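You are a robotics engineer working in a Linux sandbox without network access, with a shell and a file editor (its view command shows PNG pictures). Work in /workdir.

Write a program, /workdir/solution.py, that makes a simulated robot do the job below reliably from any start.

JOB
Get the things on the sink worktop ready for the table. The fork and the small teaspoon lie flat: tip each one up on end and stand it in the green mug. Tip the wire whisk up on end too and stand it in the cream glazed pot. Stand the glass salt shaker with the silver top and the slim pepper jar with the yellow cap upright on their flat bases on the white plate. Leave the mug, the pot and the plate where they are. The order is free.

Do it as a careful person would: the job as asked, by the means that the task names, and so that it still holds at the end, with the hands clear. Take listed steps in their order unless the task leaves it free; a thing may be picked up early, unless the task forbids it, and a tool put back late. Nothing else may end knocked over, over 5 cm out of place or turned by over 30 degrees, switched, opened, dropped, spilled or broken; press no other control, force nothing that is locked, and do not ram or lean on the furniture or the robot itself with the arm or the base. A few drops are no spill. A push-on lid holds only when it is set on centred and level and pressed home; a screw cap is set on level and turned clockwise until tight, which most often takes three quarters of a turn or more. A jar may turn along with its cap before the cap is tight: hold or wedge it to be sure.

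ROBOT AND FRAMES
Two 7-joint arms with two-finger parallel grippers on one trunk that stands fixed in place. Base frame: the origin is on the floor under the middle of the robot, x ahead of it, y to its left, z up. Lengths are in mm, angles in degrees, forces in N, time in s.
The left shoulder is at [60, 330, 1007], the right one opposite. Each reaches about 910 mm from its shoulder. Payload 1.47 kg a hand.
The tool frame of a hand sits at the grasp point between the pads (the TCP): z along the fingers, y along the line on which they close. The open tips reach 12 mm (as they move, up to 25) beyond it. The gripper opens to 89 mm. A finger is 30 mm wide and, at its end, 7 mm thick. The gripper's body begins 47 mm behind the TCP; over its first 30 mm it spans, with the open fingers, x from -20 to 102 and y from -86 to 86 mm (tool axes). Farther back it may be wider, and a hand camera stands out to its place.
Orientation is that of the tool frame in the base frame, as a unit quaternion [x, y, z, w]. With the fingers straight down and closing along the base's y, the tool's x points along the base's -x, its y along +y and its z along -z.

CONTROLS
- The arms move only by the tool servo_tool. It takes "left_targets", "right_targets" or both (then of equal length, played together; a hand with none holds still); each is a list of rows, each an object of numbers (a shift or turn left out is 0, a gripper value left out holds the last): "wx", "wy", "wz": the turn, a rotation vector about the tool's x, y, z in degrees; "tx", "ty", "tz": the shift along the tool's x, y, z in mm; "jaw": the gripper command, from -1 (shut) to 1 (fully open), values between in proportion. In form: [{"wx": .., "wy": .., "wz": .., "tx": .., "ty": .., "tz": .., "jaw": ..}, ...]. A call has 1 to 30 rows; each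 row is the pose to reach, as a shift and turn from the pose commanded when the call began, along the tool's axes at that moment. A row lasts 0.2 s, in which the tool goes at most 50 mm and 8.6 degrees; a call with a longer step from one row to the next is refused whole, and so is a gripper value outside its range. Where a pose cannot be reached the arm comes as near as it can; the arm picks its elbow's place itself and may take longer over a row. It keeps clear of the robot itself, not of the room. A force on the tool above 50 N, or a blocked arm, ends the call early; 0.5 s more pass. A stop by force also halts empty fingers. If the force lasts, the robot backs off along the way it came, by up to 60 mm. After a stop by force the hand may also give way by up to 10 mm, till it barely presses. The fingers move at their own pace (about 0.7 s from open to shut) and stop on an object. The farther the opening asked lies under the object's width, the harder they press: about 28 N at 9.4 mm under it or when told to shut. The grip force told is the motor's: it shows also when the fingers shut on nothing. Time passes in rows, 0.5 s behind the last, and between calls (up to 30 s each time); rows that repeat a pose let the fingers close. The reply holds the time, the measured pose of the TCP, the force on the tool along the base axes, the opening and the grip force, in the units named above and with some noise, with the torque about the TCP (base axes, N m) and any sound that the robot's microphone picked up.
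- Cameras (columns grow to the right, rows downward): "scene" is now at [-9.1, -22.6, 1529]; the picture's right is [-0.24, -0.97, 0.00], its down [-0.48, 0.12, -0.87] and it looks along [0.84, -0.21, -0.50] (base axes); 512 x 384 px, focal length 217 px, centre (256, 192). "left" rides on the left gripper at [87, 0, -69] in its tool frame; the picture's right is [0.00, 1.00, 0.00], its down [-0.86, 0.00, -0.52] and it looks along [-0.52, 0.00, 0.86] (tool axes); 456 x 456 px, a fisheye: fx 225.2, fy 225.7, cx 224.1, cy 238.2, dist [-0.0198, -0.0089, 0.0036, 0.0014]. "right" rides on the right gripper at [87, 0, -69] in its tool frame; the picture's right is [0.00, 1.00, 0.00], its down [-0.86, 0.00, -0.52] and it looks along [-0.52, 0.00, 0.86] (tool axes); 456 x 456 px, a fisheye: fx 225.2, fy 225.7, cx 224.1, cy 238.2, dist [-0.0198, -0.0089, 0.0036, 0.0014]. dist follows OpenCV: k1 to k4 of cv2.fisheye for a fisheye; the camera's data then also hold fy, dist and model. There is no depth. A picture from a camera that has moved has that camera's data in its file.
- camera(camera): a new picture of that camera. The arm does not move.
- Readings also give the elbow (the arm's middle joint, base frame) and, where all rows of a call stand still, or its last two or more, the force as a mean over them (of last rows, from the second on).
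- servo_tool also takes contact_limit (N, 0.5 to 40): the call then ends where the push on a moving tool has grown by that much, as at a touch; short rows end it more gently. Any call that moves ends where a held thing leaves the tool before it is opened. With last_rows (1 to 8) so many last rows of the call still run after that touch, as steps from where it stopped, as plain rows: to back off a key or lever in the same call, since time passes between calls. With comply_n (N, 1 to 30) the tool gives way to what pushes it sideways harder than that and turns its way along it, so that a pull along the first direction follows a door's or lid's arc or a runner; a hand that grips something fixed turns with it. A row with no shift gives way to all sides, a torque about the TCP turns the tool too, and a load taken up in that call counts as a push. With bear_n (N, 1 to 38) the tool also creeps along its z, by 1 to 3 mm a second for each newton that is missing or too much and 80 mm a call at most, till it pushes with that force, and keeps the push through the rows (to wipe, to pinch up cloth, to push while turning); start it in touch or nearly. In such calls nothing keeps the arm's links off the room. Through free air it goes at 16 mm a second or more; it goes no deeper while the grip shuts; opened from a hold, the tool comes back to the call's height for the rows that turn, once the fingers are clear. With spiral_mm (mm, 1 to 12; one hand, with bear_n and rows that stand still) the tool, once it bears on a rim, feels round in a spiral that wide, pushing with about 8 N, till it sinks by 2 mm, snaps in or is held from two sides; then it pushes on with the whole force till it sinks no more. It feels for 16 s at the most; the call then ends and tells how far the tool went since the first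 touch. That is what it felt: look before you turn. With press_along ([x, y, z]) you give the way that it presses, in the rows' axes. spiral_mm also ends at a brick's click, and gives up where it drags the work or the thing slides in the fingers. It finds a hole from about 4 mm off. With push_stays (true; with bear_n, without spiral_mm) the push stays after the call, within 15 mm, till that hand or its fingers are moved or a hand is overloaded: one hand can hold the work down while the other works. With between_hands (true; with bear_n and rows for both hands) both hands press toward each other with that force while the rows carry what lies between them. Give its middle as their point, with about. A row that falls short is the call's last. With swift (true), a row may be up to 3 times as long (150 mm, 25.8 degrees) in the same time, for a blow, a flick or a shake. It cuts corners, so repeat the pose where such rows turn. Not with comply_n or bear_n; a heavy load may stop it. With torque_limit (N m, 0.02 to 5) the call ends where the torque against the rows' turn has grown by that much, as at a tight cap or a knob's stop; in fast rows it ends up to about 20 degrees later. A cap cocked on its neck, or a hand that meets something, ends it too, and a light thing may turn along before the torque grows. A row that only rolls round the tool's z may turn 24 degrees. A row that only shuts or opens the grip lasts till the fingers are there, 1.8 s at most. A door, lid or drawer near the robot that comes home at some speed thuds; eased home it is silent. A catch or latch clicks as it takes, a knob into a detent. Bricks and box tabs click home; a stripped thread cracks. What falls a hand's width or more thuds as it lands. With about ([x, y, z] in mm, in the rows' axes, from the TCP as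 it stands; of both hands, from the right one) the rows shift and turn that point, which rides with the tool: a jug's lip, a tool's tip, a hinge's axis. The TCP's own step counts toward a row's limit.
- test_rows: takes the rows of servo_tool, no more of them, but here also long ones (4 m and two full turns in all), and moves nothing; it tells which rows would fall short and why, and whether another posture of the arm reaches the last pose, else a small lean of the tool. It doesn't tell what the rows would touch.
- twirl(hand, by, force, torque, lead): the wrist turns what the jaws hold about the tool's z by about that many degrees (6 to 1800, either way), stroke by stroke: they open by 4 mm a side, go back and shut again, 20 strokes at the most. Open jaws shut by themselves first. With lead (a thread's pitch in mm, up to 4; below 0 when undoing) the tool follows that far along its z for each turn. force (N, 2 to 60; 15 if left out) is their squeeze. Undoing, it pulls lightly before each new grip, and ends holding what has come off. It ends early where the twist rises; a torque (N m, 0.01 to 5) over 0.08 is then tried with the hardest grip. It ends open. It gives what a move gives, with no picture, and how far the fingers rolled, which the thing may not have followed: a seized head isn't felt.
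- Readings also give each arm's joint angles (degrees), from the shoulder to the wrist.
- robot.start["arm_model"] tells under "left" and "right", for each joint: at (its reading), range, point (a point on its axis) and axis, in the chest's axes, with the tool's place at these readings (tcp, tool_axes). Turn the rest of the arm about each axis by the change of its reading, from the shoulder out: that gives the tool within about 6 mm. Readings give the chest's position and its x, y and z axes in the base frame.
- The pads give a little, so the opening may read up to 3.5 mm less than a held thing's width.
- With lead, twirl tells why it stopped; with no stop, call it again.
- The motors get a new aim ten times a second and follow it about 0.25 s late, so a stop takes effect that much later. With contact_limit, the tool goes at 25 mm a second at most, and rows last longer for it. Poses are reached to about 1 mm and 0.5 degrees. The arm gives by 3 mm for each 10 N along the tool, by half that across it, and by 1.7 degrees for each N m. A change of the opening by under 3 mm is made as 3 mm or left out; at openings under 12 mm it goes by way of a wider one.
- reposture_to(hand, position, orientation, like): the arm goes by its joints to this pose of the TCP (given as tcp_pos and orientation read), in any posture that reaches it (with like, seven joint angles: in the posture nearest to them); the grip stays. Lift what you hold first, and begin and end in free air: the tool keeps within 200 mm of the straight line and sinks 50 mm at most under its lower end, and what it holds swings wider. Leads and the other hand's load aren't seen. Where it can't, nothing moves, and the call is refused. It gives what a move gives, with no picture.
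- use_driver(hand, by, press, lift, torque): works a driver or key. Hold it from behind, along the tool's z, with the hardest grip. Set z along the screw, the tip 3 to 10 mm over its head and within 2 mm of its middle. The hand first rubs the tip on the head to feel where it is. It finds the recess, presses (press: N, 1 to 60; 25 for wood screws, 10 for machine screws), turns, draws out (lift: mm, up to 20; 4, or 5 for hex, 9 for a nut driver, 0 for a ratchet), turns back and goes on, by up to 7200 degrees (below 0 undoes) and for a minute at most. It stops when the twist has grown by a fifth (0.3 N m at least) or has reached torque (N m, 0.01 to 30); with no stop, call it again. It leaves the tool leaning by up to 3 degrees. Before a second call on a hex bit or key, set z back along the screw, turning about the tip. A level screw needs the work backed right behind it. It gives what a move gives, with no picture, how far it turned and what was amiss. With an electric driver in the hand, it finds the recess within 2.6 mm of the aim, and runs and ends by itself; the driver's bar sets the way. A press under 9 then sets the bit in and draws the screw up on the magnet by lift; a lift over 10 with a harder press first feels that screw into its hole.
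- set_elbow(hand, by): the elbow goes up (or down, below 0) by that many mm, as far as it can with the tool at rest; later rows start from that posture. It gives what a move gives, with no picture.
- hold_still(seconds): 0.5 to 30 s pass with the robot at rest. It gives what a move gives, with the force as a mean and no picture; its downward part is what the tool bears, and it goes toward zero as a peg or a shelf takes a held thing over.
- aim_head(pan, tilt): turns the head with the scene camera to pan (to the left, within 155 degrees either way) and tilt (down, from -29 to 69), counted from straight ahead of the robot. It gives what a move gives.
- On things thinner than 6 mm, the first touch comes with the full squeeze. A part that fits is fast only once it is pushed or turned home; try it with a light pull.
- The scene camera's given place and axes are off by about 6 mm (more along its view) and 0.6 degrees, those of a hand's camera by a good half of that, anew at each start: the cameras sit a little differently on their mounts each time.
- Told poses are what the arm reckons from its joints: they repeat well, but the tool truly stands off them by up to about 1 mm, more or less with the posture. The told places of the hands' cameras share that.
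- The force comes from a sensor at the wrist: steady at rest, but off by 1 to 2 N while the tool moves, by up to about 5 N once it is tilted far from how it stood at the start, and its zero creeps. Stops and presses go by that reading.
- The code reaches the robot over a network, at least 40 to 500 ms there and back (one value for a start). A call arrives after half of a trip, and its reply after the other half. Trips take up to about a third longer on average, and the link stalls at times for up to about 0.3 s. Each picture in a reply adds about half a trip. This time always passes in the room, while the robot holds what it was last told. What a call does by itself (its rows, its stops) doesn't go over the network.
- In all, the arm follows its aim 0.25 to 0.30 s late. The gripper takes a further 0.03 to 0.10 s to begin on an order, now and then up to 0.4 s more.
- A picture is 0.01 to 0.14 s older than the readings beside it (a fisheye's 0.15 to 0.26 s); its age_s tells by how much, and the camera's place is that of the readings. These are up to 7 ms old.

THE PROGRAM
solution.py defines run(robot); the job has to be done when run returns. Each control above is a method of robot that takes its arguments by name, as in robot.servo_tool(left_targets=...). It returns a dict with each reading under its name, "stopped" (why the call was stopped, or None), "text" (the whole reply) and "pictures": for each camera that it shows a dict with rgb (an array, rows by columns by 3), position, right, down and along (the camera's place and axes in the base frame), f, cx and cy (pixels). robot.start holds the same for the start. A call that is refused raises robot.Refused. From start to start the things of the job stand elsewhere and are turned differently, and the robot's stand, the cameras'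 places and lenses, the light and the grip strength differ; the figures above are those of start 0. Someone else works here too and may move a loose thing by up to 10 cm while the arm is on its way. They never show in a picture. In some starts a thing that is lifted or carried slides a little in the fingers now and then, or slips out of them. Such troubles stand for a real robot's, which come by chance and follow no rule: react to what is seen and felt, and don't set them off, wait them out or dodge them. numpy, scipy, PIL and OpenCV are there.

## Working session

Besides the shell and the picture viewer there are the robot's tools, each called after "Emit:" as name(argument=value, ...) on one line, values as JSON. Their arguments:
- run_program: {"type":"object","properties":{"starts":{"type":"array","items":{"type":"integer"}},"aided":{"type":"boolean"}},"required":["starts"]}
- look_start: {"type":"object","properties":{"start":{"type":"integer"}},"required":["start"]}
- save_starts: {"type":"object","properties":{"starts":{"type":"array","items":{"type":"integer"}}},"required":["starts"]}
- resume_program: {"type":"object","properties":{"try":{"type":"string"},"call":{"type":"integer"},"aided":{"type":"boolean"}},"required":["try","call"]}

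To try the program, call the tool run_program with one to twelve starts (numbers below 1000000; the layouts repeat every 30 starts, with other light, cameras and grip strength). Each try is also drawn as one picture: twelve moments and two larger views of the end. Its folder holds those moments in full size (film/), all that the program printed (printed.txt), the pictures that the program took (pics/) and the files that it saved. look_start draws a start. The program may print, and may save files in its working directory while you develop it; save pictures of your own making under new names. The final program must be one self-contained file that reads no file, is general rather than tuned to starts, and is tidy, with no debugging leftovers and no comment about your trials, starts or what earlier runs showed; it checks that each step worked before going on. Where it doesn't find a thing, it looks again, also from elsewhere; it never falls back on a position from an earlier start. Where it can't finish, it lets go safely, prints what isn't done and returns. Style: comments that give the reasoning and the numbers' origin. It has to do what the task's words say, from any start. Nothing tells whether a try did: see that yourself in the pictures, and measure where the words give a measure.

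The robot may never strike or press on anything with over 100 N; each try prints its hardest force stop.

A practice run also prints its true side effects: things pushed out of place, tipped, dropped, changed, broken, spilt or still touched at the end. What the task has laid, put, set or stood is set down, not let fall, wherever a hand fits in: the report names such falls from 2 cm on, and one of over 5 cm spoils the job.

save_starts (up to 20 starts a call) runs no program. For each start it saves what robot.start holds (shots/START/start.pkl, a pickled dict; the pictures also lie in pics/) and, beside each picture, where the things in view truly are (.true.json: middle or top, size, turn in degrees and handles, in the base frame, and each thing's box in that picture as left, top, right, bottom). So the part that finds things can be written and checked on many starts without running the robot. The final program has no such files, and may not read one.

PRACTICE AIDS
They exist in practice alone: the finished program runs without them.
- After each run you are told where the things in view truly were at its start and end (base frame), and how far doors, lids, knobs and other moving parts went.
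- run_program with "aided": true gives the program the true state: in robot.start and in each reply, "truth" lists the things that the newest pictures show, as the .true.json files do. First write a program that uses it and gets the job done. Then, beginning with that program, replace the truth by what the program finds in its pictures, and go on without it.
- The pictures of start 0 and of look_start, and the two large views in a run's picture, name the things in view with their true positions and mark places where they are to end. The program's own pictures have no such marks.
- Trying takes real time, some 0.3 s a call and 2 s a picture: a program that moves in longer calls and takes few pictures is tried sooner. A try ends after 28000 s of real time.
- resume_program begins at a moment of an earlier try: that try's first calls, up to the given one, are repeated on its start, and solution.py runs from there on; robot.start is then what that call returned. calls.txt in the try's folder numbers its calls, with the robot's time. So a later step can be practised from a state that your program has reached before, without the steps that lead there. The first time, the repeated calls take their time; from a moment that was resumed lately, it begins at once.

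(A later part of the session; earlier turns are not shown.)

```bash
cd /workdir; cat src/00_head.py src/10_arm.py src/20_things.py
```

```text
"""Stand fork and teaspoon in the mug, the whisk in the pot, and salt and pepper on the plate.

Everything is in the base frame, in mm and (unless named otherwise) radians.
"""
from functools import cached_property

import cv2
import numpy as np
from scipy.optimize import minimize
from scipy.spatial.transform import Rotation, Slerp
from scipy.special import expit

HANDS = ("left", "right")
EX, EY, EZ = np.eye(3)
TOP = 910.0       # height of the worktop, a standard kitchen height; each pick confirms it by touch
OPEN = 89.0       # the jaws' full opening


# --------------------------------------------------------------------------- small geometry

def unit(v):
    v = np.asarray(v, float)
    return v / np.maximum(np.linalg.norm(v, axis=-1, keepdims=True), 1e-9)


def turn(axis, angle):
    """Rotation matrices about one unit axis, for an array of angles."""
    k = np.cross(np.eye(3), axis)
    a = np.asarray(angle, float)[..., None, None]
    return np.eye(3) + np.sin(a) * k + (1 - np.cos(a)) * (k @ k)


def apply(rot, v):
    return (rot @ np.asarray(v, float)[..., None])[..., 0]


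def inverse(rot):
    return np.swapaxes(rot, -1, -2)


def pose(pos, rot):
    """4x4 poses from (arrays of) positions and rotation matrices."""
    pos, rot = np.asarray(pos, float), np.asarray(rot, float)
    out = np.zeros(np.broadcast_shapes(pos.shape[:-1], rot.shape[:-2]) + (4, 4))
    out[..., :3, :3], out[..., :3, 3], out[..., 3, 3] = rot, pos, 1
    return out


def shifted(frame, by):
    return pose(frame[..., :3, 3] + by, frame[..., :3, :3])


def carried(frame, points):
    """Points (n, 3) given in a frame (or in an array of frames), in base coordinates."""
    return points @ inverse(frame[..., :3, :3]) + frame[..., None, :3, 3]


def gap_between(a, b):
    """How far two poses lie apart: (mm, degrees)."""
    angle = Rotation.from_matrix(a[:3, :3].T @ b[:3, :3]).magnitude()
    return np.linalg.norm(a[:3, 3] - b[:3, 3]), np.degrees(angle)


def row_lengths(tools, step):
    """The steps between poses (..., n, 4, 4), in servo rows of `step` mm or 7 degrees (8.6 are allowed)."""
    shift = np.linalg.norm(np.diff(tools[..., :3, 3], axis=-2), axis=-1)
    cos = ((tools[..., 1:, :3, :3] * tools[..., :-1, :3, :3]).sum((-1, -2)) - 1) / 2
    return np.maximum(shift / step, np.degrees(np.arccos(np.clip(cos, -1, 1))) / 7)


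def as_rows(tools, step):
    """Evenly spaced poses, one for each servo row, along the way through `tools`; the first is left out."""
    tools = np.asarray(tools)
    at = np.r_[0, np.cumsum(row_lengths(tools, step) + 1e-6)]
    t = np.linspace(0, at[-1], int(at[-1]) + 2)[1:]
    rot = Slerp(at, Rotation.from_matrix(tools[:, :3, :3]))(t).as_matrix()
    return pose(np.stack([np.interp(t, at, tools[:, k, 3]) for k in range(3)], -1), rot)


def heading(angle):
    angle = np.asarray(angle, float)
    return np.stack([np.cos(angle), np.sin(angle), 0 * angle], -1)


def ramp(x):
    """Rises smoothly from 0 at x = 0 to 1 at x = 1."""
    x = np.clip(x, 0, 1)
    return x * x * (3 - 2 * x)


def grid(*axes):
    """All combinations of the given values, one flat array for each."""
    return [a.ravel() for a in np.meshgrid(*axes, indexing="ij")]


def hand_turn(yaw, tilt):
    """Fingers tilted from straight down toward the heading yaw; the camera trails at tilt 0."""
    return turn(EZ, yaw) @ turn(EY, np.pi - np.asarray(tilt, float))


# --------------------------------------------------------------------------- the arms

# Balls that enclose an arm standing straight up, measured in side views of the robot:
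# link, then x, y (outward) and z from the shoulder, then radius. The links zigzag well off their axes.
ARM_BALLS = np.array([
    (1, 0, -75, 55, 58), (1, 0, -75, 110, 60), (1, 0, -5, 110, 58),
    (2, 0, 0, 170, 52), (2, 15, -10, 230, 52), (2, 52, -25, 293, 52), (2, 52, 20, 293, 50),
    (3, 52, 68, 293, 50), (3, 15, 78, 340, 48), (3, -22, 70, 388, 54), (3, -25, 5, 388, 56),
    (3, -25, 0, 445, 54), (4, -25, 0, 500, 54), (4, -25, 25, 555, 52), (4, -25, 45, 600, 46),
    (4, -25, 42, 636, 48), (5, -25, -22, 636, 48), (5, -65, -15, 636, 50), (5, -101, 0, 640, 52),
    (5, -101, 0, 690, 52)], float)
# The gripper's body and camera in the tool frame: x, y, z, radius.
BODY_BALLS = np.array([(0, 0, -150, 52), (0, 12, -114, 50), (0, -12, -114, 50), (0, 22, -73, 27),
                       (0, -22, -73, 27), (88, 0, -82, 28), (58, 0, -105, 18)], float)
# Joint ranges used, in degrees. They stay inside the true ones, since the servo swings the elbow
# far round when a joint nears its end; joint 4 is straight at 23 degrees.
JOINT_RANGE = np.radians([(-150, 150), (-60, 100), (-160, 160), (35, 155), (-163, 163), (-82, 155), (-165, 165)])


def tip_reach(width):
    """How far the tips stand beyond the TCP: a parabola through 12 mm when open and 25 at the most."""
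    return 25.1 - (width - 20.0) ** 2 / 370.0


def hand_balls(width):
    """Balls round the gripper at an opening: fingers 30 mm wide, 7 mm thick at the tip, then flaring."""
    y, z = width / 2, tip_reach(width)
    finger = np.array([(-11, y + 3.5, z - 4, 4), (0, y + 3.5, z - 4, 4), (11, y + 3.5, z - 4, 4),
                       (-8, y + 3.5, z - 16, 7), (8, y + 3.5, z - 16, 7), (-8, y + 5, z - 30, 8),
                       (8, y + 5, z - 30, 8), (0, y + 14, z - 48, 18), (0, 45 + 0.19 * width, -62, 25)])
    return np.vstack([BODY_BALLS, finger, finger * [1, -1, 1, 1]])


class Arm:
    """Kinematics of one arm, from the model that the robot tells."""

    def __init__(self, start, hand):
        model = start["arm_model"][hand]
        chest = pose(start["chest position"], np.array(start["chest axes"]).T)
        self.side = 1 if hand == "left" else -1
        self.points = carried(chest, np.array(model["point"]))
        self.axes = unit(np.array(model["axis"]) @ chest[:3, :3].T)
        tool = chest @ pose(model["tcp"], Rotation.from_matrix(np.array(model["tool_axes"]).T).as_matrix())
        # Restate the model at all joints zero, where the axes lie along z and y in turn.
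        links = self.links(-np.radians(model["at"]))
        self.points = np.array([carried(f, p[None])[0] for f, p in zip(links, self.points)])
        self.axes = np.array([f[:3, :3] @ a for f, a in zip(links, self.axes)])
        self.tool = links[6] @ tool
        self.shoulder = self.points[0]
        self.home = np.radians(start[hand + "_joint angles"])

    def links(self, q):
        frames, frame = [], np.eye(4)
        for i in range(7):
            rot = turn(self.axes[i], q[..., i])
            frame = frame @ pose(self.points[i] - rot @ self.points[i], rot)
            frames.append(frame)
        return frames

    def forward(self, q):
        return self.links(q)[6] @ self.tool

    def balls(self, q):
        """Centres of ARM_BALLS, and the tool's pose."""
        links = self.links(q)
        local = self.shoulder + ARM_BALLS[:, 1:4] * [1, self.side, 1]
        parts = [carried(links[k], local[ARM_BALLS[:, 0] == k]) for k in range(1, 6)]
        return np.concatenate(parts, -2), links[6] @ self.tool

    def solve(self, tools, step=5.0):
        """All postures for tool poses (n, 4, 4), with joint 7 tried every `step` degrees.

        With joint 7 given, the wrist's centre is known, and the rest follows in closed form.
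        Returns the index of the pose for each posture, and the postures.
        """
        sign = np.sign(self.axes[:, 1] + self.axes[:, 2])
        upper, fore = self.points[3] - self.shoulder, self.points[4] - self.points[3]
        index, t7 = grid(np.arange(len(tools)), np.radians(np.arange(-160, 161, step)))
        r6 = tools[index, :3, :3] @ self.tool[:3, :3].T @ turn(EZ, -t7)
        wrist = tools[index, :3, 3] - r6 @ (self.tool[:3, 3] - self.points[4]) - self.shoulder
        cos = ((wrist ** 2).sum(-1) - upper @ upper - fore @ fore) / (2 * np.linalg.norm(upper) * np.linalg.norm(fore))
        t4 = np.arctan2(upper[0], upper[2]) - np.arctan2(fore[0], fore[2]) + np.arccos(np.clip(cos, -1, 1))
        v, w = turn(EY, -t4) @ upper + fore, apply(inverse(r6), wrist)
        keep = (t4 > JOINT_RANGE[3, 0]) & (np.abs(w[:, 1]) < np.abs(v[:, 0]))
        index, t7, r6, t4, v, w = (a[keep] for a in (index, t7, r6, t4, v, w))
        found = []
        roll = np.arcsin(-w[:, 1] / v[:, 0])
        for t5 in (roll, np.pi - roll):
            t6 = np.arctan2(v[:, 0] * np.cos(t5), v[:, 2]) - np.arctan2(w[:, 0], w[:, 2])
            r3 = r6 @ turn(EY, -t6) @ turn(EZ, -t5) @ turn(EY, -t4)
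            t1, t3 = np.arctan2(r3[:, 1, 2], r3[:, 0, 2]), np.arctan2(r3[:, 2, 1], -r3[:, 2, 0])
            t2 = np.arccos(np.clip(r3[:, 2, 2], -1, 1))
            found.append(np.stack([t1, t2, t3, t4, t5, t6, t7], -1))
            found.append(np.stack([t1 + np.pi, -t2, t3 + np.pi, t4, t5, t6, t7], -1))
        q = (np.concatenate(found) * sign + np.pi) % (2 * np.pi) - np.pi
        keep = joint_room(q) > 0
        return np.tile(index, 4)[keep], q[keep]

    def follow(self, q, tools):
        """The postures that the servo takes along tool poses (..., n, 4, 4): it moves the joints as little as it can.

        Also returns whether the way stays within the arm's reach and the joint ranges.
        """
        q = np.broadcast_to(q, tools.shape[:-3] + (7,))
        least_room = np.minimum(joint_room(q), 0) - np.radians(3)
        path = []
        for goal in np.moveaxis(tools, -3, 0):
            for _ in range(2):
                links = np.stack(self.links(q), -3)
                now = links[..., 6, :, :] @ self.tool
                twist = np.cross(now[..., :3, :3], goal[..., :3, :3], axis=-2).sum(-1) / 2
                error = np.concatenate([(goal - now)[..., :3, 3] / 300, twist], -1)
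                axes = apply(links[..., :3, :3], self.axes)
                lever = now[..., None, :3, 3] - apply(links[..., :3, :3], self.points) - links[..., :3, 3]
                jac = np.concatenate([np.cross(axes, lever) / 300, axes], -1)
                q = q + (jac @ np.linalg.solve(inverse(jac) @ jac + 1e-4 * np.eye(6), error[..., None]))[..., 0]
            path.append(q)
        path = np.stack(path, -2)
        short = np.linalg.norm((self.forward(path) - tools)[..., :3, 3], axis=-1).max(-1)
        return path, (short < 2) & (joint_room(path).min(-1) > least_room)


def joint_room(q):
    return np.minimum(q - JOINT_RANGE[:, 0], JOINT_RANGE[:, 1] - q).min(-1)


# --------------------------------------------------------------------------- the things

def lying(xy, yaw, z=TOP):
    """The frame of a thing that lies flat with its foot toward yaw."""
    xy = np.asarray(xy, float)
    return pose(np.concatenate([xy, z + 0 * xy[..., :1]], -1), turn(EZ, yaw))


def erect(item, yaw):
    """Rotations that stand a thing on its foot; what was its upper side then looks away from yaw."""
    return turn(EZ, np.asarray(yaw) + np.pi) @ turn(EY, np.arctan2(-item.up[0], item.up[2]))


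def standing(item, xy, yaw=0.0, z=TOP):
    """The frame of a shaker that stands on its base at xy."""
    xy, rot = np.asarray(xy, float), erect(item, yaw)
    return pose(np.concatenate([xy, z + 0 * xy[..., :1]], -1) - apply(rot, item.foot), rot)


def face_down(item, supports):
    """The frame of a piece of cutlery that has turned over and rests on two points of its centre line."""
    a, b = item.centre_line(supports)
    rot = turn(EX, np.pi) @ turn(EY, np.arctan2(b[2] - a[2], b[0] - a[0]))
    return pose((1.5 - rot[2] @ a) * EZ, rot)     # the sheet is 3 mm thick


def posture_of(thing, frame):
    """Which of its ways of resting a frame comes nearest to."""
    return max(thing.postures, key=lambda posture: posture[2, :3] @ frame[2, :3])


def is_upright(thing, frame):
    return (frame[:3, :3] @ thing.up)[2] > 0.5


def foot_of(item, frame):
    return carried(frame, item.foot[None])[..., 0, :]


class Vessel:
    """Mug, pot or plate: round, with its outer and inner radius, its rim's and its floor's height."""

    up, postures = EZ, [np.eye(4)]

    def __init__(self, name, outer, inner, rim, floor):
        self.name, self.outer, self.inner, self.rim, self.floor = name, outer, inner, TOP + rim, TOP + floor


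class Item:
    """A loose thing, described as it lies: x runs to the end that will be its foot, z is up.

    The profile's rows are x, half the width there, and the height of the centre line. `grips` and `tilts`
    say where and how it is held to put it in its place; each group in `spare` serves to move it elsewhere.
    Flat cutlery names the x of its two `supports` when it lies face down.
    """

    def __init__(self, name, vessel, profile, grips, tilts, spare, supports=None):
        self.name, self.vessel, self.grips, self.tilts, self.spare = name, vessel, grips, tilts, spare
        self.round, self.stands = supports is None, vessel is PLATE
        self.profile = np.array(profile, float)
        self.ends = self.profile[[0, -1], 0]
        # The line on which it stands runs from the foot to the point 80 mm up, where it meets a mug's rim.
        self.foot = self.centre_line(self.ends[1])
        self.up = unit(self.centre_line(self.ends[1] - 80) - self.foot)
        inset = np.maximum(self.half_width(self.ends), 6)
        x = np.linspace(self.ends[0] + inset[0], self.ends[1] - inset[1], int(np.ptp(self.ends) / 22) + 2)
        self.balls = np.c_[self.centre_line(x), np.maximum(self.half_width(x), 6)]
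        # The frames in which it can rest at the origin, the usual one first.
        self.postures = [standing(self, (0, 0), z=0)] * self.stands + [np.eye(4)]
        if supports:
            self.postures.append(face_down(self, supports))

    def half_width(self, x):
        return np.interp(x, self.profile[:, 0], self.profile[:, 1])

    def thickness(self, places):
        """The most that the pads find between them at these places."""
        return 2 * self.half_width(np.add.outer(places, [-12, 0, 12])).max()

    def centre_line(self, x):
        x = np.asarray(x, float)
        return np.stack([x, 0 * x, np.interp(x, self.profile[:, 0], self.profile[:, 2])], -1)

    def skin(self):
        """Points on its surface: both edges of a flat thing, rings round a round one."""
        x = np.linspace(*self.ends, 40)
        angle = np.arange(0, 2 * np.pi, np.pi / 4 if self.round else np.pi)
        ring = np.stack([0 * angle, np.cos(angle), np.sin(angle)], -1)
        return (self.centre_line(x)[:, None] + self.half_width(x)[:, None, None] * ring).reshape(-1, 3)

    def rods(self, frame):
        """The thing as an obstacle: a rod for its upper half, and one for each half of the rest."""
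        cuts = np.interp([0, 0.55, 0.75, 1], [0, 1], self.ends)
        rods = []
        for a, b in zip(cuts[:-1], cuts[1:]):
            radius = self.half_width(np.linspace(a, b, 6)).max()
            inset = 0.4 * radius
            ends = carried(frame, self.centre_line([a + inset, b - inset]))
            rods.append(np.r_[ends.ravel(), radius])
        return rods


# All sizes were measured in close pictures from above and from the side.
MUG = Vessel("mug", outer=43, inner=39, rim=80, floor=5)
POT = Vessel("pot", outer=107, inner=84, rim=215, floor=10)
PLATE = Vessel("plate", outer=101, inner=58, rim=20, floor=6)
# Cutlery and whisk go in head first, held near the handle's end, so the hand stays above the rim.
SPOON = Item("teaspoon", MUG,
             [(-70, 3, 1.5), (-66, 4.5, 1.5), (-45, 4, 2), (-20, 3.2, 7), (10, 2.2, 13), (24, 2.2, 13), (28, 5, 12),
              (35, 11, 11), (48, 14, 10), (60, 11.5, 10), (67, 6, 10), (70, 0, 10)],
             grips=(-32, -38), tilts=(0, 8, -8), spare=[(8, -8, -30, -55), (48,)], supports=(24, 70))
FORK = Item("fork", MUG,
            [(-97, 3, 3), (-92, 5.5, 2), (-60, 5, 4), (-20, 3.3, 9), (5, 2.5, 13), (15, 3.5, 12), (25, 8, 10),
             (33, 11.5, 7), (50, 12.3, 2), (65, 12, 2), (80, 11.6, 10), (97, 11, 22)],
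            grips=(-30, -45, -60), tilts=(0, 12, 24, -12), spare=[(-5, -35, -60, -85), (45, 75)], supports=(-97, 97))
WHISK = Item("whisk", POT,
             [(-145, 4, 9.5), (-134, 4, 10), (-133, 10.3, 10), (-19, 10.3, 17.6), (-18, 4, 17.7), (10, 8, 19.5),
              (40, 17, 21.5), (70, 24, 23.5), (95, 27, 25), (120, 24, 26.7), (138, 13, 28), (145, 0, 28.4)],
             grips=(-108, -118, -98), tilts=(0, 12, 24, 36, -12, -24), spare=[(-45, -80, -115, -28), (95,)])
SALT = Item("salt shaker", PLATE,
            [(-44, 5, 17), (-40, 11, 17), (-34, 15, 17.5), (-22, 15, 18), (-10, 17.5, 18.5), (20, 20, 20), (44, 21, 21)],
            grips=(-12,), tilts=(15, 30, 45, 60, 0), spare=[(0, -12)])
PEPPER = Item("pepper jar", PLATE,
              [(-52, 19.5, 21.5), (-34, 19.5, 21.5), (-33, 17, 21.5), (-28, 17, 21.5), (-22, 21.5, 21.5), (51, 21.5, 21.5)],
              grips=(-12,), tilts=(15, 30, 45, 60, 0), spare=[(0, 25, -20)])
ITEMS = (SPOON, FORK, WHISK, SALT, PEPPER)
VESSELS = (MUG, POT, PLATE)
BY_SIZE = (POT, MUG, PLATE, PEPPER, WHISK, SALT, FORK, SPOON)
```

```bash
cd /workdir; cat src/30_room.py src/40_rig.py
```

```text
# --------------------------------------------------------------------------- the room

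DEPTH = 616.0     # the worktop from its front edge to its back edge
FREE_LENGTH = 620.0   # from the worktop's end to the sink's rim
FENCE_GAP = 30.0  # the fence's posts stand 35 mm behind the worktop; 5 mm allow for error


class Room:
    """What the arm has to keep clear of.

    The worktop's frame has its origin at the free front corner, x toward the fence, y toward the sink.
    """

    def __init__(self, worktop, drums=(), rods=()):
        self.worktop = worktop
        tap = carried(worktop, np.array([[480.0, 910.0, 0.0]]))[0]
        # Upright drums (x, y, radius, top): the tap with its spout, the robot's neck and head, and
        # the room beside each shoulder, where a laden table may stand.
        fixed = [(tap[0], tap[1], 150, 1300), (-40, 0, 120, 1650), (-50, 850, 380, 1100), (-50, -850, 380, 1100)]
        self.drums = np.array(fixed + list(drums), np.float32)
        # Rods with round ends: both ends and the radius.
        self.rods = np.array(list(rods), np.float32).reshape(-1, 7)

    def on_top(self, points):
        """How far points lie inside the free part of the worktop, seen from above."""
        local = (points - self.worktop[:3, 3]) @ self.worktop[:3, :3]
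        x, y = local[..., 0], local[..., 1]
        return np.minimum(np.minimum(x, DEPTH - x), np.minimum(y, FREE_LENGTH - y))

    def gaps(self, centres, radii, top=True):
        """The gap of each ball to the room."""
        p = centres.astype(np.float32)
        x, y, z = p[..., 0], p[..., 1], p[..., 2]
        gap = DEPTH + FENCE_GAP - (p - self.worktop[:3, 3]) @ self.worktop[:3, 0]
        if top:
            gap = np.minimum(gap, z - TOP)
        for cx, cy, radius, height in self.drums:
            out, over = np.hypot(x - cx, y - cy) - radius, z - height
            inside = np.minimum(np.maximum(out, over), 0)
            gap = np.minimum(gap, np.hypot(np.maximum(out, 0), np.maximum(over, 0)) + inside)
        for rod in self.rods:
            gap = np.minimum(gap, rod_distance(p, rod[:3], rod[3:6]) - rod[6])
        return gap - radii

    def clearance(self, centres, radii, top=True):
        """The smallest gap of each set of balls (..., n, 3)."""
        return self.gaps(centres, radii, top).min(-1)


def rod_distance(points, a, b):
    d, along = points - a, b - a
    t = np.clip(d @ along / (along @ along + 1e-6), 0, 1)
    d = d - t[..., None] * along
    return np.sqrt(np.einsum("...i,...i", d, d))


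def ring(middle, radius, thickness):
    """A level ring as twelve rods."""
    corners = middle + heading(np.arange(13) * np.pi / 6) * radius
    return [np.r_[a, b, thickness] for a, b in zip(corners[:-1], corners[1:])]


def arm_rods(arm, q):
    """A resting arm as a few rods, for the other one to keep clear of."""
    centres, tool = arm.balls(q)
    hand = carried(tool, np.array([(0, 0, -150), (0, 0, -40), (88, 0, -82), (0, 60, -20), (0, -60, -20)], float))
    pairs = [(centres[0], centres[1], 62), (centres[2], centres[5], 58), (centres[5], centres[7], 52),
             (centres[7], centres[9], 56), (centres[10], centres[16], 58), (centres[15], centres[18], 54),
             (centres[18], hand[0], 54), (hand[0], hand[1], 60), (hand[0], hand[2], 32), (hand[3], hand[4], 42)]
    return [np.r_[a, b, r] for a, b, r in pairs]


# --------------------------------------------------------------------------- free moves

class Body:
    """An arm with its jaws at some opening, in a room."""

    def __init__(self, arm, room, width):
        self.arm, self.room = arm, room
        self.hand = hand_balls(width)

    def _arm_gaps(self, centres, tool):
        # The camera can fold back onto the arm's own links up to the forearm.
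        camera = carried(tool, BODY_BALLS[5:6, :3])
        own = np.linalg.norm(centres[..., :15, :] - camera, axis=-1) - ARM_BALLS[:15, 4] - BODY_BALLS[5, 3]
        return np.concatenate([self.room.gaps(centres, ARM_BALLS[:, 4]), own.min(-1, keepdims=True)], -1)

    def arm_clearance(self, q):
        return self._arm_gaps(*self.arm.balls(q)).min(-1)

    def hand_clearance(self, tools, touching=False):
        """With `touching`, the fingers may reach the worktop; the gripper's body never may."""
        centres = carried(tools, self.hand[:, :3])
        gap = self.room.clearance(centres, self.hand[:, 3], top=not touching)
        big = self.hand[:, 3] > 15
        return np.minimum(gap, (centres[..., big, 2] - self.hand[big, 3] - TOP).min(-1))

    def gaps(self, q):
        """The gap of each part of arm and hand."""
        centres, tool = self.arm.balls(q)
        hand = self.room.gaps(carried(tool, self.hand[:, :3]), self.hand[:, 3])
        return np.concatenate([self._arm_gaps(centres, tool), hand], -1)

    def can_follow(self, q, *tools, least=8.0):
        """The posture after the servo's straight moves through the tool poses; None if the arm cannot make them."""
        path, fine = self.arm.follow(q, as_rows([self.arm.forward(q), *tools], 25))
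        gap = self.arm_clearance(np.vstack([q, path]))
        return path[-1] if fine and gap.min() > min(least, gap[0] - 1) else None


def find_route(body, start, goal):
    """Postures to pass through, joined by straight lines in joint space; None if no way is found.

    Two via points are moved about by the cross-entropy method until the way is short and clear.
    """
    wanted, least = 35.0, 15.0     # gaps; the lesser is the error of the balls plus that of the things' places
    ends = body.gaps(np.array([start, goal]))
    weight = np.array([1, 1, 0.8, 0.8, 0.4, 0.4, 0.3])

    def judge(ways, steps):
        t = (np.arange(steps) + 0.5)[:, None] / steps
        q = (ways[:, :-1, None] + t * np.diff(ways, axis=1)[:, :, None]).reshape(len(ways), -1, 7)
        gap = body.gaps(q)
        # The gap of a part that is tight at one end of the way need only grow as the arm leaves that end.
        eased = np.minimum(ends[0] + 25 * np.linalg.norm(q - start, axis=-1, keepdims=True),
                           ends[1] + 25 * np.linalg.norm(q - goal, axis=-1, keepdims=True)) - 3
        fault = np.maximum(np.minimum(least, eased) - gap, 0).max((1, 2))
        cost = np.linalg.norm(np.diff(ways, axis=1) * weight, axis=-1).sum(1)
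        cost += 0.05 * np.maximum(np.minimum(wanted, eased) - gap, 0).max((1, 2))
        return cost + 0.3 * fault + 2 * (fault > 0), fault

    def is_clear(way):
        steps = int(np.abs(np.diff(way, axis=0)).max() / 0.015) + 2
        return judge(way[None], steps)[1][0] <= 0

    straight = np.array([start, goal])
    if is_clear(straight):
        return straight
    rng = np.random.default_rng(0)
    for spread, steps in ((0.2, 8), (0.45, 12), (0.8, 16)):
        mean = start + np.array([[1 / 3], [2 / 3]]) * (goal - start)
        sigma, best = np.full((2, 7), spread), mean
        for _ in range(14):
            # Half of the scatter moves both via points together, which lifts a whole stretch.
            via = mean + sigma * (rng.normal(size=(90, 2, 7)) + rng.normal(size=(90, 1, 7))) / np.sqrt(2)
            via[0] = best
            via = np.clip(via, *JOINT_RANGE.T)
            ways = np.concatenate([np.broadcast_to(start, (90, 1, 7)), via, np.broadcast_to(goal, (90, 1, 7))], 1)
            order = np.argsort(judge(ways, steps)[0])[:14]
            best, mean = via[order[0]], via[order].mean(0)
            sigma = 0.4 * sigma + 0.6 * via[order].std(0) + 0.005
        for way in ways[order[:5]]:
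            if is_clear(way):
                return way
    return None


# --------------------------------------------------------------------------- driving the robot

# With joint 6 bent backward, reposture_to may take another posture than it is asked for.
# It is therefore aimed only at postures with joint 6 above this; the servo does the rest.
WRIST_BENT = np.radians(10)


class Setback(Exception):
    """A step did not go as planned; the job looks again and tries anew."""


class Rig:
    """The robot's controls, with poses as 4x4 matrices and the last readings at hand."""

    def __init__(self, robot):
        self.robot = robot
        self.now = dict(robot.start)
        self.arms = {hand: Arm(robot.start, hand) for hand in HANDS}
        self.mounts = {hand: find_mount(robot.start["pictures"][hand], self.tool(hand)) for hand in HANDS}

    def _note(self, reply):
        self.now.update(reply)
        return reply["stopped"]

    def joints(self, hand):
        return np.radians(self.now[hand + "_joint angles"])

    def tool(self, hand):
        return pose(self.now[hand + "_tcp_pos"], Rotation.from_quat(self.now[hand + "_orientation"]).as_matrix())

    def width(self, hand):
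        return self.now[hand + "_grip_width"]

    def force(self, hand):
        return np.array(self.now[hand + "_contact_force"])

    def rest(self, seconds=0.5):
        self._note(self.robot.hold_still(seconds=seconds))

    def jaws(self, hand, width):
        """Sets the opening; 0 shuts with the full grip. Repeated rows let the fingers settle."""
        row = {"jaw": float(np.clip(2 * width / OPEN - 1, -1, 1))}
        return self._note(self.robot.servo_tool(**{hand + "_targets": [row] * 3}))

    def glide(self, hand, tools, step=20.0, touch=None):
        """Moves the tool through poses at `step` mm a row; with `touch` (N) it ends at a contact.

        Returns why it stopped early, or None.
        """
        limit = {} if touch is None else {"contact_limit": touch}
        poses = as_rows([self.tool(hand), *tools], step)
        # 24 rows turn by less than half a turn, so a row's rotation vector is never in doubt.
        for part in np.array_split(poses, (len(poses) + 23) // 24):
            moves = np.linalg.inv(self.tool(hand)) @ part
            rows = np.c_[moves[:, :3, 3], Rotation.from_matrix(moves[:, :3, :3]).as_rotvec(degrees=True)]
            rows = [dict(zip(("tx", "ty", "tz", "wx", "wy", "wz"), row)) for row in rows.tolist()]
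            stopped = self._note(self.robot.servo_tool(**{hand + "_targets": rows}, **limit))
            if stopped:
                return stopped
            off, turned = gap_between(self.tool(hand), part[-1])
            if off > 8 or turned > 4:
                return "the arm fell short"
        return None

    def line(self, hand, goal, step=20.0, touch=None):
        return self.glide(hand, [goal], step, touch)

    def swing(self, hand, goal, splits=2):
        """Moves straight in joint space; a move that the robot refuses is tried in halves."""
        tool = self.arms[hand].forward(goal)
        try:
            stopped = self._note(self.robot.reposture_to(
                hand=hand, position=tool[:3, 3].tolist(), like=np.degrees(goal).tolist(),
                orientation=Rotation.from_matrix(tool[:3, :3]).as_quat().tolist()))
        except self.robot.Refused as refusal:
            if splits == 0:
                raise Setback(f"the {hand} arm refused a move: {refusal}")
            self.swing(hand, (self.joints(hand) + goal) / 2, splits - 1)
            return self.swing(hand, goal, splits - 1)
        if stopped:
            raise Setback(stopped)
        # With the upper arm upright, joints 1 and 3 may trade some 20 degrees without moving the elbow.
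        if np.abs(self.joints(hand) - goal).max() > np.radians(25):
            raise Setback(f"the {hand} arm took another posture than was asked")

    def travel(self, hand, body, way):
        """Follows a route in legs so short that the robot has no cause to seek a way of its own."""
        t = np.linspace(0, 1, 9)[:, None]
        for a, b in zip(way[:-1], way[1:]):
            for legs in range(1, 6):
                stops = a + np.linspace(0, 1, legs + 1)[:, None] * (b - a)
                tools = body.arm.forward(stops[:-1, None] + t * (b - a) / legs)
                tcp = tools[..., :3, 3]
                astray = np.linalg.norm(tcp - (tcp[:, :1] + t * (tcp[:, -1:] - tcp[:, :1])), axis=-1).max()
                sunk = (np.minimum(tcp[:, 0, 2], tcp[:, -1, 2]) - tcp[..., 2].min(1)).max()
                if astray < 100 and sunk < 25:     # half of what reposture_to allows itself
                    break
            for stop, leg in zip(stops[1:], tools):
                if stop[5] > WRIST_BENT or body.can_follow(self.joints(hand), *leg[1:]) is None:
                    self.swing(hand, stop)
                elif stopped := self.glide(hand, leg[1:], step=40):
                    raise Setback(stopped)

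    def view(self, camera, picture=None):
        """The given picture or a new one, for which the arm first rests: a hand's is a quarter of a second old."""
        if picture is None:
            self.rest()
            picture = self.robot.camera(camera=camera)["pictures"][camera]
        view = View(picture, carried(self.tool(camera), self.mounts[camera][None])[0] if camera in HANDS else None)
        for hand in HANDS:
            if hand == camera:
                view.hide_gripper(self.tool(hand), self.width(hand))
            else:
                centres, tool = self.arms[hand].balls(self.joints(hand))
                balls = hand_balls(self.width(hand))
                view.hide_balls(np.vstack([centres, carried(tool, balls[:, :3])]), np.r_[ARM_BALLS[:, 4], balls[:, 3]] + 5)
        return view
```

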